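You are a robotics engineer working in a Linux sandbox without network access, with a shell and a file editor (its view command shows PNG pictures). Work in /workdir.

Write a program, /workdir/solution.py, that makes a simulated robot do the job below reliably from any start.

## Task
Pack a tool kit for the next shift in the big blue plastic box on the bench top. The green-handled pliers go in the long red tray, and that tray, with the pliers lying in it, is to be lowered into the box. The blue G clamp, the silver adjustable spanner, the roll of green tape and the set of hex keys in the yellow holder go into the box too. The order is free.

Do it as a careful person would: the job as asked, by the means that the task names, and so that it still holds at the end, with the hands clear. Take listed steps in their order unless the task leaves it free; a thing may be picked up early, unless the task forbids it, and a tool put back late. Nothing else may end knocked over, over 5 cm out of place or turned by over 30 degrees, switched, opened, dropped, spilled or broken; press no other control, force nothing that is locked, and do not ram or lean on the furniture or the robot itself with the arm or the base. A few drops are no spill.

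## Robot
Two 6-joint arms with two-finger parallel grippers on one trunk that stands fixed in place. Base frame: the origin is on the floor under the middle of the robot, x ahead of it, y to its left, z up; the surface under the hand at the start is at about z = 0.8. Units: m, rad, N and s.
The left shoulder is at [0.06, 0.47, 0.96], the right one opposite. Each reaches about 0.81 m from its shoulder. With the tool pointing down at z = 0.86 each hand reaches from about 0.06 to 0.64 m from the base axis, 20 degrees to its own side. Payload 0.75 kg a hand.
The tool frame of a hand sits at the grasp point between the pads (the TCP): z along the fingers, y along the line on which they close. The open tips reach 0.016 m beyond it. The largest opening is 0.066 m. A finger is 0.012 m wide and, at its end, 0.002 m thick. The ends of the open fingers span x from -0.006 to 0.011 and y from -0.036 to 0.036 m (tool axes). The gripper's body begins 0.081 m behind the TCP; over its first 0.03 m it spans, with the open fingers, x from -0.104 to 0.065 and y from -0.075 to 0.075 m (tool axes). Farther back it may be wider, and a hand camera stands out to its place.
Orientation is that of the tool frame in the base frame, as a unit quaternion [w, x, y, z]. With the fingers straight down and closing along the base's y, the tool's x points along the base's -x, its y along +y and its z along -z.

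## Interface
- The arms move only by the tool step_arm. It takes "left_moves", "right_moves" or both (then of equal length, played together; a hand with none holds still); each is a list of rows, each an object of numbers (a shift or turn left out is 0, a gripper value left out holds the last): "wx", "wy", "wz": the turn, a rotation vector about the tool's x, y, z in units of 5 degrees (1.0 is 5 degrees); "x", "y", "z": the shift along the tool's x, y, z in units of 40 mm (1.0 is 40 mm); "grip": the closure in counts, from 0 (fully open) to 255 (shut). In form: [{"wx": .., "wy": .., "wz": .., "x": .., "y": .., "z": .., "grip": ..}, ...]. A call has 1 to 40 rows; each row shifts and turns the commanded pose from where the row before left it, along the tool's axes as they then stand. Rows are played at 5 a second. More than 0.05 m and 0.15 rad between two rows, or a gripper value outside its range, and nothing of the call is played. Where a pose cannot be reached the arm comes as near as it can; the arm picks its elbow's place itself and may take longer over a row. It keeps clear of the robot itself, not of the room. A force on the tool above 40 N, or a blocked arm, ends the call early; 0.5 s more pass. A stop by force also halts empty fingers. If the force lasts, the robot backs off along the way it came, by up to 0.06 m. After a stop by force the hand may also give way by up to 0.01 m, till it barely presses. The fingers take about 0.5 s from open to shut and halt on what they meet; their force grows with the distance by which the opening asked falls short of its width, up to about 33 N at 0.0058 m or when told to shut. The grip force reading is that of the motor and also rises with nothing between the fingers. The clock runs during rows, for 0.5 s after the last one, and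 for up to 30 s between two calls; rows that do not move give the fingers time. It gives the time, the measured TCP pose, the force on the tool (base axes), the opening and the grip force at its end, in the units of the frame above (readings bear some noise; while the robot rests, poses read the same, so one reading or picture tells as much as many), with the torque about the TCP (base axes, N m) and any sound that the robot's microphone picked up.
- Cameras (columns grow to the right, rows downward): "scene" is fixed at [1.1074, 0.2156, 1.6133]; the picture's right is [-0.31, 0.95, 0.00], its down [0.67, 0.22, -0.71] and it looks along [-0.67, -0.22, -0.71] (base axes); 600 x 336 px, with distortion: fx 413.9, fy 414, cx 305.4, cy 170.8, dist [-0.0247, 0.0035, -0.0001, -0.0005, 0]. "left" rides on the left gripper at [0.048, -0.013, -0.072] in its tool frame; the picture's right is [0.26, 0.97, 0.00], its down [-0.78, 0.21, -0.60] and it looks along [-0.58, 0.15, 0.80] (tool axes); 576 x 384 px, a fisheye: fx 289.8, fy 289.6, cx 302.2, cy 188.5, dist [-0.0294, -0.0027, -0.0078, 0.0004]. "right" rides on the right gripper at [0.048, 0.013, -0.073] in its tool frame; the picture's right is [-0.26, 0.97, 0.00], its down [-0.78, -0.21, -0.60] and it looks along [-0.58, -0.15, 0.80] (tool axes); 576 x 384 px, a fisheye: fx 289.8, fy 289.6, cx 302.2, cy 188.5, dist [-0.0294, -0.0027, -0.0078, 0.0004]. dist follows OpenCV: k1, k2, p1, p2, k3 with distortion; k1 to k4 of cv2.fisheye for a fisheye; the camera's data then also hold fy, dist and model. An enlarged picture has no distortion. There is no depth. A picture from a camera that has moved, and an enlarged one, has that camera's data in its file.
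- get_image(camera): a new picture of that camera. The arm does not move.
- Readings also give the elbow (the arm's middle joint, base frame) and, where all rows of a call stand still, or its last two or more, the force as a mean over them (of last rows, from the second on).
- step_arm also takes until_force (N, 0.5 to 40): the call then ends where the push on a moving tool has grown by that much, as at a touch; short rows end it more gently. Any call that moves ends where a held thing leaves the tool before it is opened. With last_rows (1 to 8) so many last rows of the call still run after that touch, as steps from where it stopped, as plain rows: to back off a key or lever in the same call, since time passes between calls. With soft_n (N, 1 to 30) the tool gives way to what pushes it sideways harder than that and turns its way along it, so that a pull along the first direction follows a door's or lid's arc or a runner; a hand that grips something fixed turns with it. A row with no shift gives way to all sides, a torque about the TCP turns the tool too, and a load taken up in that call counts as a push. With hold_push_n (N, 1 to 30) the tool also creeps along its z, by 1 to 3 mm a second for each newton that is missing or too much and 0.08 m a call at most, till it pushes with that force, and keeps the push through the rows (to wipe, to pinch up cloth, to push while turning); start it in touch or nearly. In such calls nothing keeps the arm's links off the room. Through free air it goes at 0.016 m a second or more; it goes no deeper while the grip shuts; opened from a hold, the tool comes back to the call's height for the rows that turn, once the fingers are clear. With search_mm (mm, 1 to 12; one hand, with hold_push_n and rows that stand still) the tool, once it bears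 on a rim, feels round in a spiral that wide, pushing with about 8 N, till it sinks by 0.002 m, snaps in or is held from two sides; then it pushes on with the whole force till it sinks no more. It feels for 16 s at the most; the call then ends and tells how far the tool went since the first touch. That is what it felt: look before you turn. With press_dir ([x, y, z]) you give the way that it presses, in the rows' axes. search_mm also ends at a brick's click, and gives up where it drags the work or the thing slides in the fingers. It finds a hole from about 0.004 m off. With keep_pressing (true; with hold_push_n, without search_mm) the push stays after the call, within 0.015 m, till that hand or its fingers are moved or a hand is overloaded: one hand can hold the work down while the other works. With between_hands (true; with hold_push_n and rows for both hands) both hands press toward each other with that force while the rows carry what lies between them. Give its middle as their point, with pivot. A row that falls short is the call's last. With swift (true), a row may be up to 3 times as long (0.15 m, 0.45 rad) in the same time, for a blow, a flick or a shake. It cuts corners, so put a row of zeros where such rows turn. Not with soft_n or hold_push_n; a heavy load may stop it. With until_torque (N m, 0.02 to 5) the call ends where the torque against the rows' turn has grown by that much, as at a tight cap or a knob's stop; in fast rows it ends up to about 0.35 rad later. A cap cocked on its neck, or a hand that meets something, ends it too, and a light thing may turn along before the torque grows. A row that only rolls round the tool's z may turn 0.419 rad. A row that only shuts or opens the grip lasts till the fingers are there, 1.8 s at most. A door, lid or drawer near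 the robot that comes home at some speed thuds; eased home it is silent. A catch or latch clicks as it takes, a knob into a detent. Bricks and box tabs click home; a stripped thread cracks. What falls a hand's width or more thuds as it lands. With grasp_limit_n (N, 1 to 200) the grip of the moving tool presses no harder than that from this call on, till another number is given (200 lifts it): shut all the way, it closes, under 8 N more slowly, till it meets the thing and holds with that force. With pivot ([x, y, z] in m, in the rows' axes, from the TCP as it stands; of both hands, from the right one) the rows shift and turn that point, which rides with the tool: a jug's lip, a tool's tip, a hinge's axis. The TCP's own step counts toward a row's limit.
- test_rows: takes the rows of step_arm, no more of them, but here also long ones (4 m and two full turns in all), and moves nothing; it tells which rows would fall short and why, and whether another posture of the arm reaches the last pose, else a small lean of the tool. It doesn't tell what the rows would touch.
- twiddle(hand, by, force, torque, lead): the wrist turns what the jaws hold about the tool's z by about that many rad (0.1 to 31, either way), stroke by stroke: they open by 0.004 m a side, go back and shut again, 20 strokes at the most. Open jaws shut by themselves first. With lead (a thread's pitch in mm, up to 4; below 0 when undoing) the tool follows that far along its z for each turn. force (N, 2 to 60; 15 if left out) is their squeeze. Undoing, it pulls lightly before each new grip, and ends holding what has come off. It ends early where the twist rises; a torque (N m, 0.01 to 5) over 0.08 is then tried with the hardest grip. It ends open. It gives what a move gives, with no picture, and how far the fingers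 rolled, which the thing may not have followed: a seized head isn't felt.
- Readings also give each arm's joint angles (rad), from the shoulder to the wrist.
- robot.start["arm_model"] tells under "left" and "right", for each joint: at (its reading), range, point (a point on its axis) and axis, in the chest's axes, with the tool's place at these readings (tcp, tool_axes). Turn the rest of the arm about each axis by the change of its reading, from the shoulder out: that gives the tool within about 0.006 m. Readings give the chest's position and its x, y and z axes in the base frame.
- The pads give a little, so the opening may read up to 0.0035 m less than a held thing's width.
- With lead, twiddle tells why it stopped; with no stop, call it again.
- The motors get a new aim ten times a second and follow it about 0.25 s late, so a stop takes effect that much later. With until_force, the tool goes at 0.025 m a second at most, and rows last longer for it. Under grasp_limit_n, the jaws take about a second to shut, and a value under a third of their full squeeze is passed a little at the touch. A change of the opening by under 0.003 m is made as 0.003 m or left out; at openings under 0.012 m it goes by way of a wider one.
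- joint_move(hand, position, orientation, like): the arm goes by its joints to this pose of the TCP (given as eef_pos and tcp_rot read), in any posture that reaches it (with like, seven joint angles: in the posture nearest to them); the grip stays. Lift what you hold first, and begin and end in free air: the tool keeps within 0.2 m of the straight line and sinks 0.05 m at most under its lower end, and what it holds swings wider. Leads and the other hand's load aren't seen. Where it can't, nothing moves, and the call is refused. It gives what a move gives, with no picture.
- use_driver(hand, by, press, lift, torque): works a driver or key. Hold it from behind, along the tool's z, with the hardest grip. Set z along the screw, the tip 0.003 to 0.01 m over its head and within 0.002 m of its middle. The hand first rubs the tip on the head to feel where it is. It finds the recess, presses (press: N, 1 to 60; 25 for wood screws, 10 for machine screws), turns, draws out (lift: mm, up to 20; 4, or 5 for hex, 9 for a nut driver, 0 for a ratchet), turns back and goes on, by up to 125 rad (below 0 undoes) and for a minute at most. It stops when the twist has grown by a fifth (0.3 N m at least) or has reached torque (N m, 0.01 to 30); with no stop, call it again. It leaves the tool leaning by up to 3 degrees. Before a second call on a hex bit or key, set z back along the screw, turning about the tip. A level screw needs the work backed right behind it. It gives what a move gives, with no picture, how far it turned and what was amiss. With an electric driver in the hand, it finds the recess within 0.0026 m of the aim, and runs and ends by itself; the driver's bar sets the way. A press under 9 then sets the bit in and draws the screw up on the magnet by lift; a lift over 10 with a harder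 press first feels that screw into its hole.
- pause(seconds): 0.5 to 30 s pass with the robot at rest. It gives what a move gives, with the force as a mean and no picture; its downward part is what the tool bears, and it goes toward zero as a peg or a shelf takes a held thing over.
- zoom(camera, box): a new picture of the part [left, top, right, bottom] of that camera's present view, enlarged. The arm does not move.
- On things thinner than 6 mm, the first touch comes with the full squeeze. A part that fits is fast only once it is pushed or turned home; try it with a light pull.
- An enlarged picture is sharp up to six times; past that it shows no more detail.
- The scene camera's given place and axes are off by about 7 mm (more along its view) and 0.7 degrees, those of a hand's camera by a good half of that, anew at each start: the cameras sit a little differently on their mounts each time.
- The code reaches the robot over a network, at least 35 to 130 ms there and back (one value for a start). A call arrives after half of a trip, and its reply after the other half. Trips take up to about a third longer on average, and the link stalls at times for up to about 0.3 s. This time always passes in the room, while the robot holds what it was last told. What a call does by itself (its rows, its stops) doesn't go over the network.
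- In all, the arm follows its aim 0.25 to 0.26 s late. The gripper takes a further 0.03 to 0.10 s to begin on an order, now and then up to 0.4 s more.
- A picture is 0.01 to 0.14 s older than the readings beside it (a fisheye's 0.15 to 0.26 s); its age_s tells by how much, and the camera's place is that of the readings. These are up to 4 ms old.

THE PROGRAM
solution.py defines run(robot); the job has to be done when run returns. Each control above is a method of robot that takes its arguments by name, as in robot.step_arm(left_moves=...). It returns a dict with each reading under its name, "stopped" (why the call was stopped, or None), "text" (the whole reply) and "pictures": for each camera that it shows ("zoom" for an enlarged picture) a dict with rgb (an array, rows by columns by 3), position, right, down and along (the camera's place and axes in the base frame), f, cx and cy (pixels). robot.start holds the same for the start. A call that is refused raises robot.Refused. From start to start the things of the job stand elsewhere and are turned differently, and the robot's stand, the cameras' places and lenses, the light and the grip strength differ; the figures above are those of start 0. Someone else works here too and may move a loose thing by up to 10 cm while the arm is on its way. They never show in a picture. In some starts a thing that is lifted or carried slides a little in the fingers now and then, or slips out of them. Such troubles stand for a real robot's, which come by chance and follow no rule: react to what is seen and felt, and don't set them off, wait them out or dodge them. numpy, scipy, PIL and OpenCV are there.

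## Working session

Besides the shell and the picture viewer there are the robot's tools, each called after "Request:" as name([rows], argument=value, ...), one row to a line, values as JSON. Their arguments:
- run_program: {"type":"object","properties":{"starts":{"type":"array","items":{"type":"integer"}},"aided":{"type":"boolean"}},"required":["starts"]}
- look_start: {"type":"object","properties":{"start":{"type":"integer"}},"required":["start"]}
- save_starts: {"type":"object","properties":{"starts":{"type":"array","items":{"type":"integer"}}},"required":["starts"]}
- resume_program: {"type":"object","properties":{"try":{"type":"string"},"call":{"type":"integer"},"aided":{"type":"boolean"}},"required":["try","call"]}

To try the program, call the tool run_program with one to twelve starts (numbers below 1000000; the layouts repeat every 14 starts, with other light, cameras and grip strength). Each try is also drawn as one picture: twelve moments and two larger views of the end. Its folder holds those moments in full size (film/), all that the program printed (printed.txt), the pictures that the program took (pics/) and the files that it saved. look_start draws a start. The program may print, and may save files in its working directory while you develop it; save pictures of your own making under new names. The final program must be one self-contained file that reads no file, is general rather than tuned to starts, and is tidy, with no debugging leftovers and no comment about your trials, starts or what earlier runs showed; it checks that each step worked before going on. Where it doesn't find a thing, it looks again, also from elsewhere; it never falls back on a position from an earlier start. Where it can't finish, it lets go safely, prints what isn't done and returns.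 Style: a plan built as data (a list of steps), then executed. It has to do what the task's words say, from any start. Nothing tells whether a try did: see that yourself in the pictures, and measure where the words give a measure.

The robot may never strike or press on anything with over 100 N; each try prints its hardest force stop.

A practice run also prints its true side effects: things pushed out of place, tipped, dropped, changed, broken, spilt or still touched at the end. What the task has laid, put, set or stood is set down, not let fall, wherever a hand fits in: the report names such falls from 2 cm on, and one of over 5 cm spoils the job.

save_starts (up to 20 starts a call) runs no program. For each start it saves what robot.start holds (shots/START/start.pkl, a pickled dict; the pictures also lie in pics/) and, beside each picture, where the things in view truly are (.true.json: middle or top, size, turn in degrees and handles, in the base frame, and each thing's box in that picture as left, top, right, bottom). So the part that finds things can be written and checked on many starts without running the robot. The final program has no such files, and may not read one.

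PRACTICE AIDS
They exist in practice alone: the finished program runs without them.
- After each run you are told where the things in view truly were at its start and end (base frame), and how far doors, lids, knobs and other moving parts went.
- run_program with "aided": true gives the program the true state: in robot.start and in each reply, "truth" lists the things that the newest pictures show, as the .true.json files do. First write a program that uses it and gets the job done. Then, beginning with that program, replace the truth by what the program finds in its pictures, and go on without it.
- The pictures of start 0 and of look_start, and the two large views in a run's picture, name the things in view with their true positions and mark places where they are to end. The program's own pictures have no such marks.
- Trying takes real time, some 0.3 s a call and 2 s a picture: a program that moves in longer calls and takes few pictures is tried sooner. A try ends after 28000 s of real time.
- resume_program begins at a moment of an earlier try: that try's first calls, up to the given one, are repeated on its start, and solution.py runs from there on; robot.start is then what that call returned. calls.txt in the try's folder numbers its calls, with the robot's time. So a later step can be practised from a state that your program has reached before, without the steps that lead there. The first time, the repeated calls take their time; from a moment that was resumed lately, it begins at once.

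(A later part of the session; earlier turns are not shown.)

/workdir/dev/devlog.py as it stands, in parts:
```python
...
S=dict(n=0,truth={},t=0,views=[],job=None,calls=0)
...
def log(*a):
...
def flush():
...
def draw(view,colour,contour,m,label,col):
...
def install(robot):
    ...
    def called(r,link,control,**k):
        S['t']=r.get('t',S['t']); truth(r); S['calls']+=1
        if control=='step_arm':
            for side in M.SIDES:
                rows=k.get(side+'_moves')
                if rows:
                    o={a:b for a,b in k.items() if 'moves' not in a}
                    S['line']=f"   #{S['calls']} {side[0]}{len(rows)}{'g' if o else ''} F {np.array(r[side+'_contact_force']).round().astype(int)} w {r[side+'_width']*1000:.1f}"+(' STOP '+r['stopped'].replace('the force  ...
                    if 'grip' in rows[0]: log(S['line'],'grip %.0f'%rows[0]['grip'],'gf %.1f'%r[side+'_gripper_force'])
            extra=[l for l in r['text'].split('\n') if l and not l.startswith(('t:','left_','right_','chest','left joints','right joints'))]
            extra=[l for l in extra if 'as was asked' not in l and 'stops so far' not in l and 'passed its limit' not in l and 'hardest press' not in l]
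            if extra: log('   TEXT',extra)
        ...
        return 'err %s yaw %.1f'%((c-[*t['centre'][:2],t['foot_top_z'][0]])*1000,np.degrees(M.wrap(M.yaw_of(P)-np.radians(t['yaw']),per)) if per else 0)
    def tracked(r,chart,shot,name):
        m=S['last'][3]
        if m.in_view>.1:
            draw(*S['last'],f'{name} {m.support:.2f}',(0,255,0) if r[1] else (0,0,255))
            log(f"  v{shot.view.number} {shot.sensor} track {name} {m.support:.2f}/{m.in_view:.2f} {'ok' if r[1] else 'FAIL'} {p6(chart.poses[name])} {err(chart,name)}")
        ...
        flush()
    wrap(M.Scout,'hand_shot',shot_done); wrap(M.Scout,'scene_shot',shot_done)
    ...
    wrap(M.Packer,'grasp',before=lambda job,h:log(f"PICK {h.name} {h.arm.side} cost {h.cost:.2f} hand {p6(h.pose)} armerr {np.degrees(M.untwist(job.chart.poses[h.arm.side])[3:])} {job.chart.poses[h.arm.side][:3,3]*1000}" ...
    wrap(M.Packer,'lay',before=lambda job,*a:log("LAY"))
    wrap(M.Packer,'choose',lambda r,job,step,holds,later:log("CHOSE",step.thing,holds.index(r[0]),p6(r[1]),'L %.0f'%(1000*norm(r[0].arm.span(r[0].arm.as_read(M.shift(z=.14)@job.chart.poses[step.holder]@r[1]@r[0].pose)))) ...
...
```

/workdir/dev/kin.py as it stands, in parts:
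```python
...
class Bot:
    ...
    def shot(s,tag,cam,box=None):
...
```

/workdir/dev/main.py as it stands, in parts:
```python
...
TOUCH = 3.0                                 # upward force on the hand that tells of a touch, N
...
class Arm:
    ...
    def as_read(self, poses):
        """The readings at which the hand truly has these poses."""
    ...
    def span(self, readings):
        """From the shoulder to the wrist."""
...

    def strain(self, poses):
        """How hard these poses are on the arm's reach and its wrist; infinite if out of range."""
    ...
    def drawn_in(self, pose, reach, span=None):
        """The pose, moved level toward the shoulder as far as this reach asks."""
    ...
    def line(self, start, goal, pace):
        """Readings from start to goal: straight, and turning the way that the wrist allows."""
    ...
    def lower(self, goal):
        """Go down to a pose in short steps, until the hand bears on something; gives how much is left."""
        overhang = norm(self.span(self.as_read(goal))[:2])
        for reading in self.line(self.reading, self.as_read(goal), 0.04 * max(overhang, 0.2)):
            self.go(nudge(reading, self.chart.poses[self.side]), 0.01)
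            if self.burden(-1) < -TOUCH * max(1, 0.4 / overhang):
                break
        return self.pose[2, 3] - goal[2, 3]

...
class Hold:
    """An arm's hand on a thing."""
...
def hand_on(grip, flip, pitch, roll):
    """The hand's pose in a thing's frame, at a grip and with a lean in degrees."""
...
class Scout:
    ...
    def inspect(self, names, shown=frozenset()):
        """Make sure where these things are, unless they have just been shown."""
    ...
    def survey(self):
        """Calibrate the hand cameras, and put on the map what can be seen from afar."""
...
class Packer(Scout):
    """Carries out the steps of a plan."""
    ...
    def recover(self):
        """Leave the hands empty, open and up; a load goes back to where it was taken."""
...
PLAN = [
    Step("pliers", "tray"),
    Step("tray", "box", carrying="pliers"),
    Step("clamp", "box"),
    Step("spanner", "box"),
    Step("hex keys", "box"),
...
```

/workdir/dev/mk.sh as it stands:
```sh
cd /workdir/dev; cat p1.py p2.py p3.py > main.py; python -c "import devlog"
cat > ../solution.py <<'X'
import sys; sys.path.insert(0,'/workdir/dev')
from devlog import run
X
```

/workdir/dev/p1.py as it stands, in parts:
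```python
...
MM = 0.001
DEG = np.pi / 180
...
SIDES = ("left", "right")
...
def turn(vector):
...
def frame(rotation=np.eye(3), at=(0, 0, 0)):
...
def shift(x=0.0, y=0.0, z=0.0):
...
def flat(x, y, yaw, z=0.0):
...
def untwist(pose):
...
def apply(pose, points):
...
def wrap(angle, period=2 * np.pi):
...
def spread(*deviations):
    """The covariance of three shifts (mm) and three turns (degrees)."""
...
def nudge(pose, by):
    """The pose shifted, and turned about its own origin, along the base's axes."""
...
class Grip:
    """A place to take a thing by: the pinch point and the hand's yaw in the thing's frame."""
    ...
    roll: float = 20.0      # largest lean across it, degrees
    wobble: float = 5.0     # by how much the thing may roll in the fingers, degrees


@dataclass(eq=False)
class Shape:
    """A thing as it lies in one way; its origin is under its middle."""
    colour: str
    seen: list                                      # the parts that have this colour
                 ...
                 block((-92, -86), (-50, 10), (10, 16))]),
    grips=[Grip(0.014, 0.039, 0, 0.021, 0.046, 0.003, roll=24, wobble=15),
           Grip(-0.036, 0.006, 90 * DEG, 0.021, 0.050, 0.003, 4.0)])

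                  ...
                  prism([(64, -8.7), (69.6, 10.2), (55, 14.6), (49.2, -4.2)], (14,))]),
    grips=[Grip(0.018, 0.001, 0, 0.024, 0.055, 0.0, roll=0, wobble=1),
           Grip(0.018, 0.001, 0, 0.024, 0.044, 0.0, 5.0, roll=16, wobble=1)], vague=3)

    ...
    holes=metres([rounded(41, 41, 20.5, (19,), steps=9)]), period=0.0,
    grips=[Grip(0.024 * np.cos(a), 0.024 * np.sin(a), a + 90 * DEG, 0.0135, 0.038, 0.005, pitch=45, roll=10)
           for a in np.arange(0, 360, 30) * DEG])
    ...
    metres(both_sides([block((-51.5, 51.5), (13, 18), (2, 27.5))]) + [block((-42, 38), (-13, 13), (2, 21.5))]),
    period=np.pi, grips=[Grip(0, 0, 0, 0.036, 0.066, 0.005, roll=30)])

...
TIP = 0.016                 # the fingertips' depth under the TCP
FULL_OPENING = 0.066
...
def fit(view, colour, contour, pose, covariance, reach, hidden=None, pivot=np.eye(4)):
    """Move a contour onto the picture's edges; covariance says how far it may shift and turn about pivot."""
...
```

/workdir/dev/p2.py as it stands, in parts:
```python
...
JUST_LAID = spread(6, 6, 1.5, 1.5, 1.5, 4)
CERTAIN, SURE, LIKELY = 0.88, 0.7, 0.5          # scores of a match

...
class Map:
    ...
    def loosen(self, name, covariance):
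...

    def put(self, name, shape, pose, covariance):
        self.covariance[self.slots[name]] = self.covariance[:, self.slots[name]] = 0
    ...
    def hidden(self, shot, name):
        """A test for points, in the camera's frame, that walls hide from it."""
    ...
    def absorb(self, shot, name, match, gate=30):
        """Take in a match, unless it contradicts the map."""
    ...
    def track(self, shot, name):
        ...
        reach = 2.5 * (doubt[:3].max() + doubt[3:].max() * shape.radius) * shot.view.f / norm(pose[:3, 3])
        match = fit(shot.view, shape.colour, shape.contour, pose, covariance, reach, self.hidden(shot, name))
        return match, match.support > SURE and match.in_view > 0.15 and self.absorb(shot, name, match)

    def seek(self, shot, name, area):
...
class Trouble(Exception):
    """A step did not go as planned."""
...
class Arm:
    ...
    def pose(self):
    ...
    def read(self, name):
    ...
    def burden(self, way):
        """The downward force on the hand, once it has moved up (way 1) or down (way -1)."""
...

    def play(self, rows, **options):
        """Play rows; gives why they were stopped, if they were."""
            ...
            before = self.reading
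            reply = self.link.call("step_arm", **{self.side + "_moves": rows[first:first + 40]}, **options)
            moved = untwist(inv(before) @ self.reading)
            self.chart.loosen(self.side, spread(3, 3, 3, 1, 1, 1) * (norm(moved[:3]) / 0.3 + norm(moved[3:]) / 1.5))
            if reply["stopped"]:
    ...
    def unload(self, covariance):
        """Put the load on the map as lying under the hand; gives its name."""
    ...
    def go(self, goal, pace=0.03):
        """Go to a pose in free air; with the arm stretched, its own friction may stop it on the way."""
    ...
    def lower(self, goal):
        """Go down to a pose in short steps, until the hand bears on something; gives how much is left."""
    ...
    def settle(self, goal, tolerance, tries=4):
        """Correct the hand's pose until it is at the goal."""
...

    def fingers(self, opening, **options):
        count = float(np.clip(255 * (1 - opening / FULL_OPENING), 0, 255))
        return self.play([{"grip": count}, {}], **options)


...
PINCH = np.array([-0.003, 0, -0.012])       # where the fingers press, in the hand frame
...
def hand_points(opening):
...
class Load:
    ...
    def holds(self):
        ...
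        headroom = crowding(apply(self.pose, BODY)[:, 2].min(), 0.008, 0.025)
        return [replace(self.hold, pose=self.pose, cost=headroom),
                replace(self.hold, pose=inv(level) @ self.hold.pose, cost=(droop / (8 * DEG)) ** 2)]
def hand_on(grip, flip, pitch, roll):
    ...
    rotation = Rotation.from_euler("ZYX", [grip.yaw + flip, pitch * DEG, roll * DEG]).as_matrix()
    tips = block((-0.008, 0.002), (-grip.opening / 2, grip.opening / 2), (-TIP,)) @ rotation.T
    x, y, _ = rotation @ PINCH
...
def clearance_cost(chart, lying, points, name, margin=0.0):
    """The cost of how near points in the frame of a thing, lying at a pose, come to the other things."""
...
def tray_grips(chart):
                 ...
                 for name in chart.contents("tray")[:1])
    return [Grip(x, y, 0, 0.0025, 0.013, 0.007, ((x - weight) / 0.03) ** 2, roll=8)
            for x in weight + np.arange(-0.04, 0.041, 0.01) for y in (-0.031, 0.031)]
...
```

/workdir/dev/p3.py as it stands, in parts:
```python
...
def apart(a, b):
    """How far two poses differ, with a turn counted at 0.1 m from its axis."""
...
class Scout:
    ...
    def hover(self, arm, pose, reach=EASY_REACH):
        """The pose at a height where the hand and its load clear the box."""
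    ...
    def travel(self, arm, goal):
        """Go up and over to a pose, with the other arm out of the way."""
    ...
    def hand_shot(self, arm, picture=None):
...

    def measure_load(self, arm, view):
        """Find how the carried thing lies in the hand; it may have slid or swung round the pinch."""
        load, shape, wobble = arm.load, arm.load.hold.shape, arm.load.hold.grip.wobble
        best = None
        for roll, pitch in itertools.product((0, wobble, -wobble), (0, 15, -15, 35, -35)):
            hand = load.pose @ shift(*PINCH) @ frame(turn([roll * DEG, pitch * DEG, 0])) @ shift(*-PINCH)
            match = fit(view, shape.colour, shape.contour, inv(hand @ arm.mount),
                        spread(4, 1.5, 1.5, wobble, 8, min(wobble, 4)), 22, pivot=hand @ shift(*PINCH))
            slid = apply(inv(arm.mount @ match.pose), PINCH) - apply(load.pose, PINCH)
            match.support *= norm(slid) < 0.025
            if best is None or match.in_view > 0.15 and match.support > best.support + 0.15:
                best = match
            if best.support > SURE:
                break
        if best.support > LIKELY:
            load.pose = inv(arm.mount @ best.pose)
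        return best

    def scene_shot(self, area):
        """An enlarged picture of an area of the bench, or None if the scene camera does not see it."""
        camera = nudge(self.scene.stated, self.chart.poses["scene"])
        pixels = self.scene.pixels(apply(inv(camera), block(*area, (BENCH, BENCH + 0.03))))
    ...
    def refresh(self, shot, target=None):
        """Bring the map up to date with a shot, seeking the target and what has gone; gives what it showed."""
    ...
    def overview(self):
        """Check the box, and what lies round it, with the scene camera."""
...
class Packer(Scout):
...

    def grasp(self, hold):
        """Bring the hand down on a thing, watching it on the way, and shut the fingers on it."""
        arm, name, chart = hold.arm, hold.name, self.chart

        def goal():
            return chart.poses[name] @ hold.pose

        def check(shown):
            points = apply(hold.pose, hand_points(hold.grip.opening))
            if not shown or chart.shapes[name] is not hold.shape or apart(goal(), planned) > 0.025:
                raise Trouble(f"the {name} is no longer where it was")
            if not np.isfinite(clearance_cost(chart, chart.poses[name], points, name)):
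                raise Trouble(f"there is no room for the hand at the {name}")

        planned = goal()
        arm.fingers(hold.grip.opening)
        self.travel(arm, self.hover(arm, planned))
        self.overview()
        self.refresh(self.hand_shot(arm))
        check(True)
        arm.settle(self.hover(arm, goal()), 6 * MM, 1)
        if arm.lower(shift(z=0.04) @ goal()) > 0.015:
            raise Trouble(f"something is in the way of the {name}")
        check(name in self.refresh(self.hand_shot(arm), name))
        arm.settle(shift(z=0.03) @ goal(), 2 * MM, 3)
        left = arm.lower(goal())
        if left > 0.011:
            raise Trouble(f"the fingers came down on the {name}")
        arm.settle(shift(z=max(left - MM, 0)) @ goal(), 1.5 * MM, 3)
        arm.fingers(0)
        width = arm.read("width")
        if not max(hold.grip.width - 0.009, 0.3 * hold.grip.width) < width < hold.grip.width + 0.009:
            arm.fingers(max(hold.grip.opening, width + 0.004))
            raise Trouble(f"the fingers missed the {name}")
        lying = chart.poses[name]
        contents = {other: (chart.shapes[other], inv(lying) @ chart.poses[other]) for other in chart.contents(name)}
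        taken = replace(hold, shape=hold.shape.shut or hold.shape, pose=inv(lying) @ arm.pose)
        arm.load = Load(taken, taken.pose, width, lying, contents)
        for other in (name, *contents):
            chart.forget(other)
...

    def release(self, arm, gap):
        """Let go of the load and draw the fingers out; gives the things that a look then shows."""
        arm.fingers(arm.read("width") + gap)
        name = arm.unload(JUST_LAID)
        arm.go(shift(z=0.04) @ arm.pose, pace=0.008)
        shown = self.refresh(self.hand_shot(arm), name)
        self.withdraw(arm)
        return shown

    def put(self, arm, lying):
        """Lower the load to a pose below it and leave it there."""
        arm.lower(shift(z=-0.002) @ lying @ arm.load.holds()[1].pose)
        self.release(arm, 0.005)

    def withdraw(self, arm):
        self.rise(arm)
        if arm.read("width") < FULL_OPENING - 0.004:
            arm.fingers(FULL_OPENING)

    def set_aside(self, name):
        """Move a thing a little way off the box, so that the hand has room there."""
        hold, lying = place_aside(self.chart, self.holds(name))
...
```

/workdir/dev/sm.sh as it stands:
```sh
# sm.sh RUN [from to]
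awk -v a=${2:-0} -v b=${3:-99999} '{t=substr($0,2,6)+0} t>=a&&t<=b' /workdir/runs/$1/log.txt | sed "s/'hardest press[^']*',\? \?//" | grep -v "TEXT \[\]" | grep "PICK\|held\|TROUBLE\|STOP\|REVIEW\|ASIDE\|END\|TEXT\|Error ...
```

```bash
cd /workdir/dev && python - <<'E'
def sub(f,a,b,n=1):
    s=open(f).read(); assert s.count(a)>=1,(f,a); assert n!=1 or s.count(a)==1,(f,a,s.count(a)); open(f,'w').write(s.replace(a,b))
sub('p1.py','''    wobble: float = 5.0     # by how much the thing may roll in the fingers, degrees
''','''    wobble: float = 5.0     # by how much the thing may roll in the fingers, degrees

    @property
    def snug(self):
        """The opening with which the fingers go the last bit down."""
        return min(self.opening, self.width + 0.008)
''')
sub('p1.py','''grips=[Grip(0.014, 0.039, 0, 0.021, 0.046, 0.003, roll=24, wobble=15),
           Grip(-0.036, 0.006, 90 * DEG, 0.021, 0.050, 0.003, 4.0)])''','''grips=[Grip(0.014, 0.039, 0, 0.021, 0.046, 0.0, roll=24, wobble=15),
           Grip(-0.036, 0.006, 90 * DEG, 0.021, 0.050, 0.0, 4.0)])''')
sub('p1.py','0.0135, 0.038, 0.005, pitch=45','0.0135, 0.038, 0.002, pitch=45')
sub('p1.py','Grip(0, 0, 0, 0.036, 0.066, 0.005, roll=30)','Grip(0, 0, 0, 0.036, 0.066, 0.002, roll=30)')
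sub('p2.py','Grip(x, y, 0, 0.0025, 0.013, 0.007,','Grip(x, y, 0, 0.0025, 0.013, 0.003,')
sub('p2.py','(-grip.opening / 2, grip.opening / 2), (-TIP,))','(-grip.snug / 2, grip.snug / 2), (-TIP,))')
sub('p2.py','''        match = fit(shot.view, shape.colour, shape.contour, pose, covariance, reach, self.hidden(shot, name))
        return match, match.support > SURE and match.in_view > 0.15 and self.absorb(shot, name, match)
''','''        hidden = self.hidden(shot, name)
        match = fit(shot.view, shape.colour, shape.contour, pose, covariance, reach, hidden)
        for x, y in ((0, 0), (0.008, 0), (-0.008, 0), (0, 0.006), (0, -0.006)):
            if shape.vague > 1 and match.in_view > 0.15 and match.support < 0.8:
                other = fit(shot.view, shape.colour, shape.contour, pose @ shift(x, y), covariance, 11, hidden)
                match = max(match, other, key=lambda item: item.support)
        taken = match.support > SURE and match.in_view > 0.12 and self.absorb(shot, name, match)
        if not taken and match.support > CERTAIN and match.in_view > 0.3 and shot.sensor in SIDES:
            self.loosen(shot.sensor, PLAY)
            taken = self.absorb(shot, name, match)
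        return match, taken
''')
sub('p2.py','''CERTAIN, SURE, LIKELY =''','''PLAY = spread(3, 3, 3, 2, 2, 2)                 # by which an arm's error may jump
CERTAIN, SURE, LIKELY =''')
sub('p2.py','spread(3, 3, 3, 1, 1, 1) * (norm(moved','spread(3, 3, 3, 1.3, 1.3, 1.3) * (norm(moved')
sub('p2.py','pose=self.pose, cost=headroom),','pose=self.pose, cost=1 + headroom),')
sub('p2.py','''    def fingers(self, opening, **options):
        count = float(np.clip(255 * (1 - opening / FULL_OPENING), 0, 255))
        return self.play([{"grip": count}, {}], **options)
''','''    def feel_floor(self, pose):
        """Go down until the fingertips touch, which they should at this pose, and take that as the hand's height."""
        self.lower(shift(z=-0.008) @ pose)
        self.chart.poses[self.side] = shift(z=pose[2, 3] - self.pose[2, 3]) @ self.chart.poses[self.side]

    def fingers(self, opening):
        self.play([{"grip": float(np.clip(255 * (1 - opening / FULL_OPENING), 0, 255))}, {}])
''')
sub('p2.py','def play(self, rows, **options):','def play(self, rows):')
sub('p2.py','rows[first:first + 40]}, **options)','rows[first:first + 40]})')
s=open('p3.py').read()
a=s.index('    def measure_load('); b=s.index('    def scene_shot(')
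s=s[:a]+'''    def measure_load(self, arm, view):
        """Find how the carried thing lies in the hand; it may have slid or swung round the pinch."""
        load, shape, wobble = arm.load, arm.load.hold.shape, arm.load.hold.grip.wobble
        swings = [shift(*PINCH) @ frame(turn([roll * DEG, pitch * DEG, 0])) @ shift(*-PINCH)
                  for roll, pitch in itertools.product((0, wobble, -wobble), (0, 15, -15, 35, -35))]
        best = None
        for hand in [load.hold.pose] + [load.pose @ swing for swing in swings]:
            match = fit(view, shape.colour, shape.contour, inv(hand @ arm.mount),
                        spread(4, 1.5, 2, wobble, 8, min(wobble, 4)), 22, pivot=hand @ shift(*PINCH))
            slid = apply(inv(arm.mount @ match.pose), PINCH) - apply(load.hold.pose, PINCH)
            match.support *= norm(slid) < 0.025
            if best is None or match.in_view > 0.12 and match.support > best.support + 0.12:
                best = match
            if best.support > 0.8:
                break
        seen = inv(arm.mount @ best.pose)
        if best.support > (LIKELY if apart(seen, load.pose) < 0.025 else SURE):
            load.pose = seen
        return best

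'''+s[b:]
a=s.index('    def grasp('); b=s.index('        lying = chart.poses[name]\n        contents')
s=s[:a]+'''    def grasp(self, hold):
        """Bring the hand down on a thing, watching it on the way, and shut the fingers on it."""
        arm, name, grip, chart = hold.arm, hold.name, hold.grip, self.chart
        spare = (grip.opening - grip.snug) / 2 * abs(hold.pose[2, 1]) / hold.pose[2, 2]

        def goal():
            """As deep as the wide open fingers may go."""
            return chart.poses[name] @ hold.pose @ shift(z=spare)

        def check(shown):
            points = apply(hold.pose, hand_points(grip.opening))
            if not shown or chart.shapes[name] is not hold.shape or apart(goal(), planned) > 0.025:
                raise Trouble(f"the {name} is no longer where it was")
            if not np.isfinite(clearance_cost(chart, chart.poses[name], points, name, -0.003)):
                raise Trouble(f"there is no room for the hand at the {name}")

        planned = goal()
        arm.fingers(grip.opening)
        self.travel(arm, self.hover(arm, planned))
        self.overview()
        self.refresh(self.hand_shot(arm))
        check(True)
        arm.settle(self.hover(arm, goal()), 6 * MM, 1)
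        if arm.lower(shift(z=0.04) @ goal()) > 0.015:
            raise Trouble(f"something is in the way of the {name}")
        check(name in self.refresh(self.hand_shot(arm), name))
        arm.settle(shift(z=0.03) @ goal(), 2 * MM, 3)
        if arm.lower(goal()) > 0.011:
            raise Trouble(f"the fingers came down on the {name}")
        if grip.snug < grip.opening - 0.003:
            arm.fingers(grip.snug)
        arm.feel_floor(shift(z=-grip.tip_height) @ chart.poses[name] @ hold.pose)
        arm.settle(chart.poses[name] @ hold.pose, 1.5 * MM, 3)
        arm.fingers(0)
        width = arm.read("width")
        if not max(grip.width - 0.009, 0.3 * grip.width) < width < grip.width + 0.009:
            arm.fingers(max(grip.opening, width + 0.004))
            raise Trouble(f"the fingers missed the {name}")
'''+s[b:]
a=s.index('    def release('); b=s.index('    def put(self')
s=s[:a]+'''    def release(self, arm, gap):
        """Let go of the load and draw the fingers out; gives the things that a look then shows."""
        rest, opening = arm.pose, arm.read("width") + gap
        arm.fingers(opening)
        if arm.read("width") < min(opening, FULL_OPENING) - 0.0015:
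            arm.fingers(arm.read("width") - 0.001)          # or they would jam between the tray's walls
        name = arm.unload(JUST_LAID)
        laid = self.chart.poses[name]
        for tries_left in (1, 0):
            arm.go(shift(z=0.04) @ rest, pace=0.008)
            shown = self.refresh(self.hand_shot(arm), name)
            came_along = name in shown and self.chart.poses[name][2, 3] > laid[2, 3] + 0.024
            if not came_along or not tries_left:
                break
            arm.lower(shift(z=0.006) @ rest)
            arm.fingers(opening + 0.008)
            self.chart.put(name, self.chart.shapes[name], laid, JUST_LAID)
        self.withdraw(arm)
        return shown

'''+s[b:]
open('p3.py','w').write(s)
sub('devlog.py','''{'g' if o else ''}''','')
sub('devlog.py',"    wrap(M.Packer,'lay',","    wrap(M.Arm,'feel_floor',lambda r,arm,pose:log('  FLOOR dz %.1f b %.1f'%(1000*(arm.chart.poses[arm.side][2,3]-S['z']),arm.burden(-1))),before=lambda arm,pose:S.update(z=arm.chart.poses[arm.side][2,3]))\n    wrap(M.Packer,'lay',")
sub('devlog.py','''    def tracked(r,chart,shot,name):
        m=S['last'][3]
        if m.in_view>.1:
            draw(*S['last'],''','''    def tracked(r,chart,shot,name):
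        m=r[0]
        if m.in_view>.1:
            draw(*S['last'][:3],m,''')
E
sed -i 's/grep "PICK/grep "FLOOR\\|PICK/' sm.sh; sh mk.sh
```

```text
(no output)
```

Request:
run_program(starts=[7,2], aided=true)

```text
start 7: the program ran to its end; ended at 980 s after 643 calls; force stops 6, the hardest at 54 N; side effects: adjustable spanner was dropped, not set down; adjustable spanner was let fall 16 cm into its place; picture: runs/015_start7/film.png
truly, at the start (base frame, m): pliers middle [0.338, 0.546, 0.808], turned -38.0 degrees; pin tray middle [0.375, 0.329, 0.812], turned -2.0 degrees; parts tote middle [0.444, 0.05, 0.86], turned -90.0 degrees; g clamp middle [0.315, -0.223, 0.813], turned -159.0 degrees; adjustable spanner middle [0.548, -0.347, 0.808], turned -16.0 degrees; insulating tape middle [0.665, -0.242, 0.809], turned -80.0 degrees; hex key set middle [0.594, 0.37, 0.814], turned -47.0 degrees
truly, at the end (base frame, m): pliers middle [0.575, 0.048, 0.816], turned 105.0 degrees; pin tray middle [0.566, 0.057, 0.816], turned -75.0 degrees; parts tote middle [0.444, 0.05, 0.86], turned -90.0 degrees; g clamp middle [0.322, 0.048, 0.817], turned -104.0 degrees; adjustable spanner middle [0.49, -0.155, 0.805], turned 15.0 degrees; insulating tape middle [0.422, 0.041, 0.813], turned -102.0 degrees; hex key set middle [0.469, 0.086, 0.818], turned -60.0 degrees
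Trouble: the clamp is no longer where it was.
Trouble: the right arm was stopped: stopped in row 3 (right hand): the force on the tool passed its limit at 47 N (the readings are from after the stop); the commanded pose is now the measured one.
Trouble: the clamp slipped out of the fingers.
Trouble: the spanner slipped out of the fingers.
Trouble: the fingers missed the spanner.
Trouble: the spanner slipped out of the fingers.
Trouble: the right arm was stopped: stopped in row 3 (right hand): the force on the tool passed its limit at 46 N (the readings are from after the stop); the commanded pose is now the measured one.
Trouble: the right arm was stopped: stopped in row 3 (right hand): the force on the tool passed its limit at 54 N (the readings are from after the stop); the commanded pose is now the measured one.
Trouble: the right arm was stopped: stopped in row 3 (right hand): the force on the tool passed its limit at 43 N (the readings are from after the stop); the commanded pose is now the measured one.
Trouble: the spanner cannot be reached.
Trouble: the spanner cannot be reached.
Trouble: the spanner cannot be reached.
Trouble: the right arm was stopped: stopped in row 3 (right hand): the force on the tool passed its limit at 50 N (the readings are from after the stop); the commanded pose is now the measured one.
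Trouble: the right arm was stopped: stopped in row 3 (right hand): the force on the tool passed its limit at 54 N (the readings are from after the stop); the commanded pose is now the measured one.
Trouble: the spanner cannot be reached.
Trouble: the spanner cannot be reached.
Trouble: the spanner cannot be reached.
Not done: the spanner into the box.

start 2: the program ran to its end; ended at 943 s after 613 calls; force stops 3, the hardest at 48 N; side effects: none; picture: runs/015_start2/film.png
truly, at the start (base frame, m): pliers middle [0.349, 0.45, 0.808], turned 26.0 degrees; pin tray middle [0.456, 0.314, 0.812], turned 7.0 degrees; parts tote middle [0.48, 0.0, 0.86], turned -90.0 degrees; g clamp middle [0.453, -0.276, 0.813], turned -24.0 degrees; adjustable spanner middle [0.402, -0.443, 0.808], turned -26.0 degrees; insulating tape middle [0.622, -0.382, 0.809], turned -172.0 degrees; hex key set middle [0.664, 0.295, 0.814], turned 106.0 degrees
truly, at the end (base frame, m): pliers middle [0.545, 0.097, 0.816], turned -178.0 degrees; pin tray middle [0.53, 0.092, 0.816], turned -179.0 degrees; parts tote middle [0.48, 0.0, 0.86], turned -90.0 degrees; g clamp middle [0.56, -0.046, 0.817], turned 15.0 degrees; adjustable spanner middle [0.426, -0.041, 0.809], turned 45.0 degrees; insulating tape middle [0.365, 0.083, 0.813], turned -121.0 degrees; hex key set middle [0.664, 0.295, 0.814], turned 106.0 degrees
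truly, parts that move: emergency stop slides from 0 (shut) to 8 (open) mm: -0 at the start, -0 to -0 on the way, -0 at the end; line stop button slides from 0 (shut) to 6 (open) mm: -0 at the start, -0 to -0 on the way, -0 at the end; line start button slides from 0 (shut) to 6 (open) mm: -0 at the start, -0 to -0 on the way, -0 at the end
Trouble: the left arm was stopped: stopped in row 4 (left hand): the force on the tool passed its limit at 48 N (the readings are from after the stop); the commanded pose is now the measured one.
Trouble: the right arm was stopped: stopped in row 3 (right hand): the held thing left the tool; the commanded pose is now the measured one.
Trouble: the spanner slipped out of the fingers.
Trouble: the spanner slipped out of the fingers.
Trouble: the hex keys is no longer where it was.
Trouble: the fingers came down on the hex keys.
Trouble: the hex keys is no longer where it was.
Trouble: the hex keys is no longer where it was.
Trouble: the hex keys is no longer where it was.
Trouble: the hex keys is no longer where it was.
Trouble: the hex keys is no longer where it was.
Trouble: the hex keys is no longer where it was.
Trouble: the hex keys is no longer where it was.
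Not done: the hex keys into the box.
```

```bash
cd /workdir/dev && sh sm.sh 015_start7 0 760 | grep -v "left the tool"; sh sm.sh 015_start2 0 720 | grep -v "held [01]"
```

```text
[ 44.6] PICK pliers left cost 0.68 hand (5.0 0.0 19.1 | 0.0 10.0 yaw 180.0) 
[ 79.9] FLOOR dz -1.3 b -29.4
[ 84.9] #40 l2 F [5 2 7] w 47.2 grip 255 gf 30.0
[ 88.2] v16 held 0.93/0.81 in hand (8.2 -0.1 -16.9 | -1.7 7.8 yaw -179.7) w -2.3 -2.2 yaw -38.5)
[ 100.4] v18 held 0.93/0.82 in hand (8.4 -0.1 -17.3 | -1.9 7.8 yaw -179.7) w -2.7 -15.9 yaw 178.6)
[ 110.9] v19 held 0.94/0.82 in hand (8.5 -0.1 -17.7 | -1.3 7.7 yaw -179.6) w -1.4 -15.9 yaw 178.5)
[ 117.8] v20 held 0.93/0.82 in hand (8.3 -0.0 -17.4 | -1.6 7.7 yaw -179.6) w -1.8 -16.1 yaw 178.3)
[ 125.1] v21 held 0.93/0.81 in hand (7.5 -0.2 -16.3 | -0.8 10.6 yaw -179.7) w -0.8 -13.1 yaw 178.5)
[ 138.1] PICK tray left cost 3.34 hand (23.1 31.0 20.9 | 0.0 -25.0 yaw 180.0) 
[ 175.6] FLOOR dz -4.4 b -15.0
[ 178.1] #102 l2 F [-1 0 -2] w 2.0 grip 255 gf 29.9
[ 181.5] v27 held 1.00/0.14 in hand (9.3 30.7 -29.9 | 3.2 -24.3 yaw -179.0) w 4.0 1.0 yaw -179.9)
[ 197.3] v29 held 1.00/0.14 in hand (9.5 30.5 -29.9 | 3.2 -24.3 yaw -179.3) w 0.3 -0.8 yaw 104.6)
[ 208.6] v30 held 1.00/0.14 in hand (9.3 30.6 -29.8 | 3.0 -24.7 yaw -179.1) w -0.0 -0.8 yaw 105.4)
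[ 213.2] v31 held 1.00/0.14 in hand (9.1 30.6 -30.0 | 3.1 -25.1 yaw -179.0) w 0.0 0.1 yaw 105.0)
[ 234.4] PICK clamp right cost 2.06 hand (12.9 43.9 21.6 | 23.7 -10.3 yaw -177.9) 
[ 259.9] TROUBLE the clamp is no longer where it was
[ 268.6] PICK clamp right cost 0.06 hand (13.1 39.0 17.1 | -0.0 -10.0 yaw 180.0) 
[ 304.5] #181 r3 F [-5 -2 4] w 29.3 STOP row 3 (right hand): passed its limit at 47 N 
[ 304.5] TROUBLE the right arm was stopped: row 3 (right hand): passed its limit at 47 N 
[ 312.0] PICK clamp right cost 2.07 hand (12.9 43.9 21.6 | 23.7 -10.3 yaw -177.9) 
[ 347.9] FLOOR dz -1.9 b -12.9
[ 352.8] #214 r2 F [0 0 2] w 20.7 grip 255 gf 29.7
[ 355.1] TROUBLE the clamp slipped out of the fingers
[ 363.3] PICK spanner right cost 0.65 hand (14.2 1.0 17.8 | 0.0 -32.0 yaw 0.0) 
[ 393.2] FLOOR dz -1.8 b -10.6
[ 395.9] #241 r2 F [10 3 1] w 25.4 grip 255 gf 30.5
[ 399.2] v50 held 0.96/0.46 in hand (-25.0 -1.6 -18.2 | 0.2 11.4 yaw 0.2) w 1.2 -20.9 yaw -15.7)
[ 409.3] TROUBLE the spanner slipped out of the fingers
[ 414.8] PICK spanner right cost 8.46 hand (15.8 -4.3 21.3 | 15.0 -25.3 yaw 3.6) 
[ 450.6] FLOOR dz -0.6 b -12.7
[ 454.3] #274 r2 F [-2 -4 6] w 0.0 grip 255 gf 23.8
[ 456.4] TROUBLE the fingers missed the spanner
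[ 464.7] PICK spanner right cost 9.50 hand (15.8 -4.3 21.3 | 15.0 -25.3 yaw 3.6) 
[ 496.1] FLOOR dz -1.6 b -12.9
[ 497.3] #300 r2 F [-11 -9 13] w 22.6 grip 255 gf 30.1
[ 499.0] TROUBLE the spanner slipped out of the fingers
[ 511.6] PICK hex keys left cost 0.07 hand (-0.9 0.0 19.1 | -0.0 -10.0 yaw 180.0) 
[ 540.7] FLOOR dz -1.0 b -10.1
[ 545.7] #330 l2 F [ 3 0 -1] w 35.5 grip 255 gf 30.1
[ 549.1] v63 held 0.79/0.64 in hand (-4.4 0.7 -21.2 | -1.5 -9.1 yaw -179.9) w -1.1 0.6 yaw 134.1)
[ 559.9] v65 held 0.79/0.64 in hand (-5.0 0.4 -24.2 | -0.8 -8.9 yaw -180.0) w -1.8 0.8 yaw 120.2)
[ 571.3] v66 held 0.77/0.64 in hand (-4.9 0.4 -24.3 | -0.8 -8.8 yaw -180.0) w -0.9 1.1 yaw 119.8)
[ 576.1] v67 held 0.79/0.63 in hand (-5.1 0.5 -24.5 | -1.0 -9.5 yaw -179.9) w -1.2 0.3 yaw 120.4)
[ 595.5] PICK tape right cost 0.96 hand (-23.3 7.6 19.5 | 0.0 -38.0 yaw 60.0) 
[ 620.6] FLOOR dz -1.1 b -5.3
[ 625.5] #382 r2 F [-8 -2 2] w 16.4 grip 255 gf 29.5
[ 628.9] v73 held 1.00/0.43 in hand (-11.5 -21.8 -18.4 | -27.8 15.0 yaw -62.4) w 5.5 -3.4 yaw -4.6)
[ 638.5] v75 held 0.89/0.42 in hand (-11.5 -21.6 -18.3 | -28.1 14.8 yaw -63.5) w 5.6 -3.2 yaw -31.4)
[ 650.6] v76 held 0.85/0.44 in hand (-11.1 -21.1 -19.8 | -26.1 16.9 yaw -63.1) w 7.5 -0.2 yaw -28.9)
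[ 655.1] v77 held 0.63/0.42 in hand (-11.7 -22.1 -17.0 | -28.5 13.4 yaw -63.3) w 6.1 -4.2 yaw -31.6)
[ 665.3] REVIEW
[ 673.3] PICK clamp right cost 0.20 hand (14.9 39.0 17.7 | 0.0 -18.0 yaw 180.0) 
[ 705.9] #440 r3 F [-6 -1 5] w 28.9 STOP row 3 (right hand): passed its limit at 46 N 
[ 705.9] TROUBLE the right arm was stopped: row 3 (right hand): passed its limit at 46 N 
[ 713.6] PICK clamp right cost 0.20 hand (14.9 39.0 17.7 | 0.0 -18.0 yaw 180.0) 
[ 747.0] #472 r3 F [-6 -2 2] w 29.3 STOP row 3 (right hand): passed its limit at 54 N 
[ 747.0] TROUBLE the right arm was stopped: row 3 (right hand): passed its limit at 54 N 
[ 754.9] PICK clamp right cost 0.20 hand (14.9 39.0 17.7 | 0.0 -18.0 yaw 180.0) 
[ 43.9] PICK pliers left cost 0.00 hand (13.0 0.0 19.0 | 0.0 0.0 yaw 0.0) 
[ 74.3] #36 l4 F [2 0 7] w 54.4 STOP row 4 (left hand): passed its limit at 48 N 
[ 74.3] TROUBLE the left arm was stopped: row 4 (left hand): passed its limit at 48 N 
[ 82.3] PICK pliers left cost 0.00 hand (13.0 0.0 19.0 | 0.0 0.0 yaw 0.0) 
[ 112.8] FLOOR dz -0.7 b -28.6
[ 118.1] #69 l2 F [1 0 1] w 47.4 grip 255 gf 33.1
[ 168.4] PICK tray left cost 3.23 hand (26.9 31.0 17.6 | 0.0 32.0 yaw 0.0) 
[ 200.6] FLOOR dz -3.8 b -16.9
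[ 205.3] #131 l2 F [-20 4 3] w 2.0 grip 255 gf 32.9
[ 262.4] PICK clamp right cost 4.20 hand (10.4 35.7 20.7 | 14.3 -32.4 yaw 4.6) 
[ 293.5] FLOOR dz -0.2 b -14.0
[ 298.2] #188 r2 F [5 3 0] w 20.6 grip 255 gf 33.1
[ 317.9] #198 r6 F [4 5 0] w 20.6 STOP row 6 (right hand): passed its limit at 40 N 
[ 348.5] PICK spanner right cost 0.21 hand (17.1 1.0 17.7 | 0.0 -18.0 yaw 0.0) 
[ 380.5] FLOOR dz 0.1 b -17.9
[ 381.3] #243 r2 F [-2 2 3] w 24.7 STOP row 1 (right hand): passed its limit at 40 N 
[ 390.4] TEXT ['row 3 (right hand): the held thing left the tool
[ 390.4] #248 r37 F [-1 1 1] w 24.5 STOP row 3 (right hand): the held thing left the tool
[ 390.4] TROUBLE the right arm was stopped: row 3 (right hand): the held thing left the tool
[ 431.2] PICK spanner right cost 6.06 hand (18.9 -2.7 19.2 | 7.9 -10.0 yaw 0.7) 
[ 454.5] FLOOR dz -0.6 b -11.5
[ 455.7] #295 r2 F [-12 -3 14] w 24.8 grip 255 gf 33.1
[ 461.7] TEXT ['row 5 (right hand): the held thing left the tool
[ 461.7] TROUBLE the spanner slipped out of the fingers
[ 467.5] PICK spanner right cost 6.06 hand (18.9 -2.7 19.2 | 7.9 -10.0 yaw 0.7) 
[ 493.2] FLOOR dz -0.9 b -11.3
[ 494.3] #323 r2 F [ 5 -2 14] w 25.0 grip 255 gf 33.4
[ 500.1] TEXT ['row 4 (right hand): the held thing left the tool
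[ 500.1] TROUBLE the spanner slipped out of the fingers
[ 512.3] PICK hex keys left cost 1.80 hand (0.5 4.9 26.9 | 23.2 -18.5 yaw -176.1) 
[ 530.6] TROUBLE the hex keys is no longer where it was
[ 538.9] PICK hex keys left cost 1.88 hand (5.0 3.3 23.5 | -15.8 10.1 yaw 1.4) 
[ 565.0] TROUBLE the fingers came down on the hex keys
[ 574.5] PICK hex keys left cost 1.80 hand (0.5 4.9 26.9 | 23.2 -18.5 yaw -176.1) 
[ 592.1] TROUBLE the hex keys is no longer where it was
[ 605.0] PICK tape right cost 5.07 hand (-6.2 -24.0 19.1 | 0.0 -44.0 yaw -0.0) 
[ 630.4] FLOOR dz -4.0 b -5.5
[ 636.5] #414 r2 F [-23 -2 4] w 17.3 grip 255 gf 32.8
[ 686.4] REVIEW
[ 695.7] PICK spanner right cost 0.20 hand (17.1 -1.0 17.7 | 0.0 -18.0 yaw 0.0) 
[ 719.1] FLOOR dz -4.3 b -14.2
```

```bash
cd /workdir/dev && python - <<'E'
def sub(f,a,b,n=1):
    s=open(f).read(); assert s.count(a)>=1,(f,a); assert n!=1 or s.count(a)==1,(f,a,s.count(a)); open(f,'w').write(s.replace(a,b))
sub('p2.py','''        overhang = norm(self.span(self.as_read(goal))[:2])
        for reading in self.line(self.reading, self.as_read(goal), 0.04 * max(overhang, 0.2)):
            self.go(nudge(reading, self.chart.poses[self.side]), 0.01)
            if self.burden(-1) < -TOUCH * max(1, 0.4 / overhang):
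                break
''','''        overhang = norm(self.span(self.as_read(goal))[:2])
        for reading in self.line(self.reading, self.as_read(goal), 0.04 * max(overhang, 0.2)):
            self.go(nudge(reading, self.chart.poses[self.side]), 0.01)
            if self.touching():
                break
''')
sub('p2.py','''    def strain(self, poses):''','''    def touching(self):
        """Whether the hand, having moved down, bears on something."""
        return self.burden(-1) < -TOUCH * max(1, 0.4 / norm(self.span(self.reading)[:2]))

    def strain(self, poses):''')
sub('p2.py','''        self.lower(shift(z=-0.008) @ pose)
        self.chart''','''        while not self.touching() and depth < 0.008:
            depth = max(depth, pose[2, 3] - self.pose[2, 3]) + 0.003
            self.go(shift(z=-depth) @ pose, 0.01)
        self.chart''')
sub('p2.py','''as the hand's height."""
''','''as the hand's height."""
        depth = -0.003
''')
sub('p3.py','''        arm.settle(chart.poses[name] @ hold.pose, 1.5 * MM, 3)
''','''        arm.go(chart.poses[name] @ hold.pose, 0.01)
        arm.settle(chart.poses[name] @ hold.pose, 2 * MM, 2)
''')
sub('p3.py','''        if arm.lower(goal()) > 0.011:''','''        if arm.lower(shift(z=0.003) @ goal()) > 0.007:''')
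s=open('p1.py').read()
s=s.replace('0.046, 0.0, roll=24','0.046, 0.001, roll=24').replace('0.050, 0.0, 4.0','0.050, 0.001, 4.0').replace('0.055, 0.0, roll=0','0.055, 0.001, roll=0').replace('0.044, 0.0, 5.0','0.044, 0.001, 5.0')
open('p1.py','w').write(s)
E
sh mk.sh; cat > exp2.py <<'E'
import devlog, main as M, numpy as np, traceback
from main import *
def run(robot):
    devlog.install(robot)
    p=Packer(robot,PLAN); p.survey(); name='spanner'; home=None
    for x,pitch in [(.018,0),(.018,-32),(.018,32),(.006,0),(.006,-32),(.006,32),(.028,0),(.012,-18),(.018,-18),(-.004,-32),(.018,0),(.018,-32)]:
        out=[]
        try:
            p.inspect([name]); shape=p.chart.shapes[name]; g=replace(shape.grips[0],x=x); arm=p.arms[1]
            home=p.chart.poses[name] if home is None else home
            hs=[Hold(arm,name,shape,g,hand_on(g,f,pitch*(-1 if f else 1),0),0) for f in (0,np.pi)]
            h=min(hs,key=lambda h:arm.strain(p.chart.poses[name]@h.pose))
            p.grasp(h)
            def note(tag):
                p.hand_shot(arm); s=untwist(arm.load.hold.pose@inv(arm.load.pose)); d=apply(arm.load.pose,PINCH)-apply(arm.load.hold.pose,PINCH)
                t=devlog.S['truth'][name]
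                out.append('%s%.0f(%.0f,%.0f)T%d,%.0f'%(tag,np.degrees(s[4]),d[0]*1000,d[2]*1000,t['tilt'],(t['centre'][2]-arm.pose[2,3])*1000))
            P=arm.pose; Q=shift(z=.04)@P; out.append('f%d w%.1f'%(h.pose[0,0]<0,arm.read('width')*1000))
            arm.go(Q,0.008); note('u')
            R=arm.drawn_in(shift(z=.06)@Q,.55)
            for k in range(2): arm.go(R,0.015); arm.go(arm.drawn_in(R@flat(-.05,0,.5),.55),0.02); arm.go(R,0.02); arm.go(Q,0.015); note('m')
            print(x,pitch,*out,'w%.1f'%(arm.read('width')*1000))
            p.put(arm,p.chart.poses.get(name) if 0 else arm.load.origin)
        except Trouble as e:
            print(x,pitch,*out,str(e)[:30]); p.recover()
    devlog.flush()
E
cat > ../solution.py <<'X'
import sys; sys.path.insert(0,'/workdir/dev')
from exp2 import run
X
grep -h "hex keys" ../runs/015_start2/log.txt | awk '{t=substr($0,2,6)+0} (t>500&&t<595)' | grep -v CHOSE | sed 's/armerr.*//' | cut -c1-140
```

```text
[ 503.3] FIND hex keys cpu 116
[ 512.3]   v65 left track hex keys 0.85/1.00 ok (663.0 295.6 799.6 | 0.0 0.0 yaw 105.5) err [-1.   0.6 -0.4] yaw -0.5
[ 512.3] PICK hex keys left cost 1.80 hand (0.5 4.9 26.9 | 23.2 -18.5 yaw -176.1) 
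[ 518.1]   v66 scene track hex keys 0.97/1.00 ok (664.2 294.4 799.6 | 0.0 0.0 yaw 105.5) err [ 0.2 -0.6 -0.4] yaw -0.5
[ 519.6]   v67 left track hex keys 0.65/0.52 FAIL (664.1 294.5 799.6 | 0.0 0.0 yaw 105.4) err [ 0.1 -0.5 -0.4] yaw -0.6
[ 530.6]   v68 left track hex keys 0.69/0.90 FAIL (664.3 294.5 799.6 | 0.0 0.0 yaw 105.4) err [ 0.3 -0.5 -0.4] yaw -0.6
[ 530.6]   v68 left seek hex keys ['0.67/0.89@[667. 291.]', '0.60/1.00@[669. 274.]', '0.58/0.86@[666. 292.]']
[ 530.6] TROUBLE the hex keys is no longer where it was
[ 534.6] FIND hex keys cpu 120
[ 538.9]   v69 left track hex keys 0.84/1.00 ok (662.7 299.5 799.6 | -0.1 0.0 yaw 104.6) err [-1.3  4.5 -0.4] yaw -1.4
[ 538.9] PICK hex keys left cost 1.88 hand (5.0 3.3 23.5 | -15.8 10.1 yaw 1.4) 
[ 546.7]   v70 scene track hex keys 0.96/1.00 ok (664.2 294.4 799.5 | -0.1 -0.0 yaw 104.9) err [ 0.2 -0.6 -0.5] yaw -1.1
[ 548.2]   v71 left track hex keys 0.70/1.00 ok (664.4 294.4 799.5 | -0.1 -0.0 yaw 104.9) err [ 0.4 -0.6 -0.5] yaw -1.1
[ 559.2]   v72 left track hex keys 0.68/0.92 FAIL (664.4 294.4 799.5 | -0.1 -0.0 yaw 104.9) err [ 0.4 -0.6 -0.5] yaw -1.1
[ 559.2]   v72 left seek hex keys ['0.72/0.94@[667. 291.]', '0.59/0.62@[693. 291.]', '0.31/0.70@[674. 277.]']
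[ 559.2]   v72 adopt hex keys (666.3 293.3 800.2 | 0.1 -0.1 yaw 104.6) err [ 2.3 -1.7  0.2] yaw -1.4
[ 565.0] TROUBLE the fingers came down on the hex keys
[ 568.4] FIND hex keys cpu 124
[ 574.5]   v73 left track hex keys 0.85/1.00 ok (665.2 294.6 800.2 | 0.0 -0.1 yaw 104.2) err [ 1.2 -0.4  0.2] yaw -1.8
[ 574.5] PICK hex keys left cost 1.80 hand (0.5 4.9 26.9 | 23.2 -18.5 yaw -176.1) 
[ 579.8]   v74 scene track hex keys 0.97/1.00 ok (665.1 294.1 800.2 | 0.1 -0.1 yaw 105.2) err [ 1.1 -0.9  0.2] yaw -0.8
[ 581.2]   v75 left track hex keys 0.63/0.52 FAIL (665.2 294.1 800.2 | 0.0 -0.1 yaw 105.1) err [ 1.2 -0.9  0.2] yaw -0.9
[ 592.1]   v76 left track hex keys 0.71/0.89 FAIL (665.3 294.1 800.2 | 0.0 -0.1 yaw 105.1) err [ 1.3 -0.9  0.2] yaw -0.9
[ 592.1]   v76 left seek hex keys ['0.64/0.84@[664. 293.]', '0.61/0.88@[668. 290.]', '0.57/1.00@[669. 274.]']
[ 592.1] TROUBLE the hex keys is no longer where it was
```

Request:
run_program(starts=[7,2], aided=true)

```text
start 7: the program ran to its end; ended at 859 s after 558 calls; force stops 0; side effects: none; picture: runs/016_start7/film.png
truly, at the start (base frame, m): pliers middle [0.338, 0.546, 0.808], turned -38.0 degrees; pin tray middle [0.375, 0.329, 0.812], turned -2.0 degrees; parts tote middle [0.444, 0.05, 0.86], turned -90.0 degrees; g clamp middle [0.315, -0.223, 0.813], turned -159.0 degrees; adjustable spanner middle [0.548, -0.347, 0.808], turned -16.0 degrees; insulating tape middle [0.665, -0.242, 0.809], turned -80.0 degrees; hex key set middle [0.594, 0.37, 0.814], turned -47.0 degrees
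truly, at the end (base frame, m): pliers middle [0.338, 0.546, 0.808], turned -38.0 degrees; pin tray middle [0.375, 0.329, 0.812], turned -2.0 degrees; parts tote middle [0.444, 0.05, 0.86], turned -90.0 degrees; g clamp middle [0.315, -0.223, 0.813], turned -159.0 degrees; adjustable spanner middle [0.586, -0.383, 0.808], turned -14.0 degrees; insulating tape middle [0.665, -0.242, 0.809], turned -80.0 degrees; hex key set middle [0.594, 0.37, 0.814], turned -47.0 degrees
0.018 0 f0 w24.6 u-1(-0,1)T0,-8 m-1(-0,1)T1,-9 m-5(-6,3)T4,-12 w23.0
0.018 -32 the fingers missed the spanner
0.018 32 f0 w21.1 u-2(4,-2)T0,-8 m1(2,-1)T1,-8 m1(2,-0)T1,-8 w21.1
0.006 0 f0 w21.1 u-1(1,2)T0,-8 m-1(0,2)T1,-9 m-0(0,2)T1,-9 w21.1
0.006 -32 f0 w21.8 u-3(-2,3)T1,-11 m-2(-5,4)T0,-11 m-2(-5,4)T5,-15 w20.3
0.006 32 f0 w21.1 u-0(0,0)T2,-8 m32(3,4)T3,-9 m1(-1,4)T3,-8 w20.7
0.028 0 f0 w26.9 u-0(-1,1)T0,-9 m-1(-1,1)T0,-9 m-1(-1,1)T0,-9 w26.9
0.012 -18 f0 w23.4 u-2(0,2)T0,-11 m-2(-0,2)T0,-11 m-3(0,2)T1,-10 w23.4
0.018 -18 f0 w25.0 u-10(1,3)T7,-14 m-10(0,3)T9,-15 m-12(1,3)T9,-15 w25.0
-0.004 -32 f0 w20.7 u-1(-9,4)T1,-10 m1(-12,5)T3,-10 m0(-8,5)T3,-11 w20.7
0.018 0 f0 w24.2 u-1(1,1)T1,-11 m-1(1,2)T0,-10 m-2(1,2)T1,-10 w24.2
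0.018 -32 f0 w25.0 u-19(2,4)T17,-19 the spanner slipped out of the

start 2: the program ran to its end; ended at 914 s after 645 calls; force stops 0; side effects: none; picture: runs/016_start2/film.png
truly, at the start (base frame, m): pliers middle [0.349, 0.45, 0.808], turned 26.0 degrees; pin tray middle [0.456, 0.314, 0.812], turned 7.0 degrees; parts tote middle [0.48, 0.0, 0.86], turned -90.0 degrees; g clamp middle [0.453, -0.276, 0.813], turned -24.0 degrees; adjustable spanner middle [0.402, -0.443, 0.808], turned -26.0 degrees; insulating tape middle [0.622, -0.382, 0.809], turned -172.0 degrees; hex key set middle [0.664, 0.295, 0.814], turned 106.0 degrees
truly, at the end (base frame, m): pliers middle [0.349, 0.45, 0.808], turned 26.0 degrees; pin tray middle [0.456, 0.314, 0.812], turned 7.0 degrees; parts tote middle [0.48, 0.0, 0.86], turned -90.0 degrees; g clamp middle [0.453, -0.276, 0.813], turned -24.0 degrees; adjustable spanner middle [0.408, -0.448, 0.808], turned -32.0 degrees; insulating tape middle [0.622, -0.382, 0.809], turned -172.0 degrees; hex key set middle [0.664, 0.295, 0.814], turned 106.0 degrees
0.018 0 f0 w24.0 u-0(-0,0)T0,-9 m-0(-0,0)T1,-8 m0(-0,0)T0,-8 w24.0
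0.018 -32 f0 w20.4 u-4(-1,7)T1,-12 m-5(-1,7)T1,-12 m-4(-1,7)T1,-12 w20.4
0.018 32 f0 w24.7 u-2(-1,6)T0,-6 m-2(-1,6)T1,-6 m-6(-3,8)T3,-8 w24.1
0.006 0 f0 w20.9 u1(-1,0)T0,-9 m1(-1,0)T0,-9 m1(-1,-0)T1,-9 w20.9
0.006 -32 f1 w21.1 u2(0,1)T0,-8 m3(-3,7)T5,-10 m3(-3,7)T5,-10 w20.4
0.006 32 f0 w21.4 u-1(-2,7)T0,-6 m-1(-2,6)T1,-6 m-0(-2,7)T1,-7 w21.4
0.028 0 f0 w26.7 u1(1,-1)T0,-9 m0(1,-1)T1,-9 m0(1,-1)T1,-9 w26.5
0.012 -18 f0 w23.0 u-0(-2,2)T0,-12 m-1(-10,4)T1,-15 m-1(-10,4)T1,-15 w20.6
0.018 -18 f0 w24.1 u-0(-3,1)T0,-11 m-0(-3,1)T1,-11 m-1(-3,1)T0,-11 w24.1
-0.004 -32 f1 w20.6 u1(0,2)T1,-8 m1(0,2)T0,-8 m1(0,2)T1,-8 w20.6
0.018 0 f0 w24.0 u0(-1,-0)T0,-9 m-1(-4,0)T1,-9 m-1(-6,1)T1,-10 w22.3
0.018 -32 f1 w20.4 u-1(-7,10)T1,-9 m-1(-7,10)T0,-9 m-3(-17,10)T1,-9 w20.4
```

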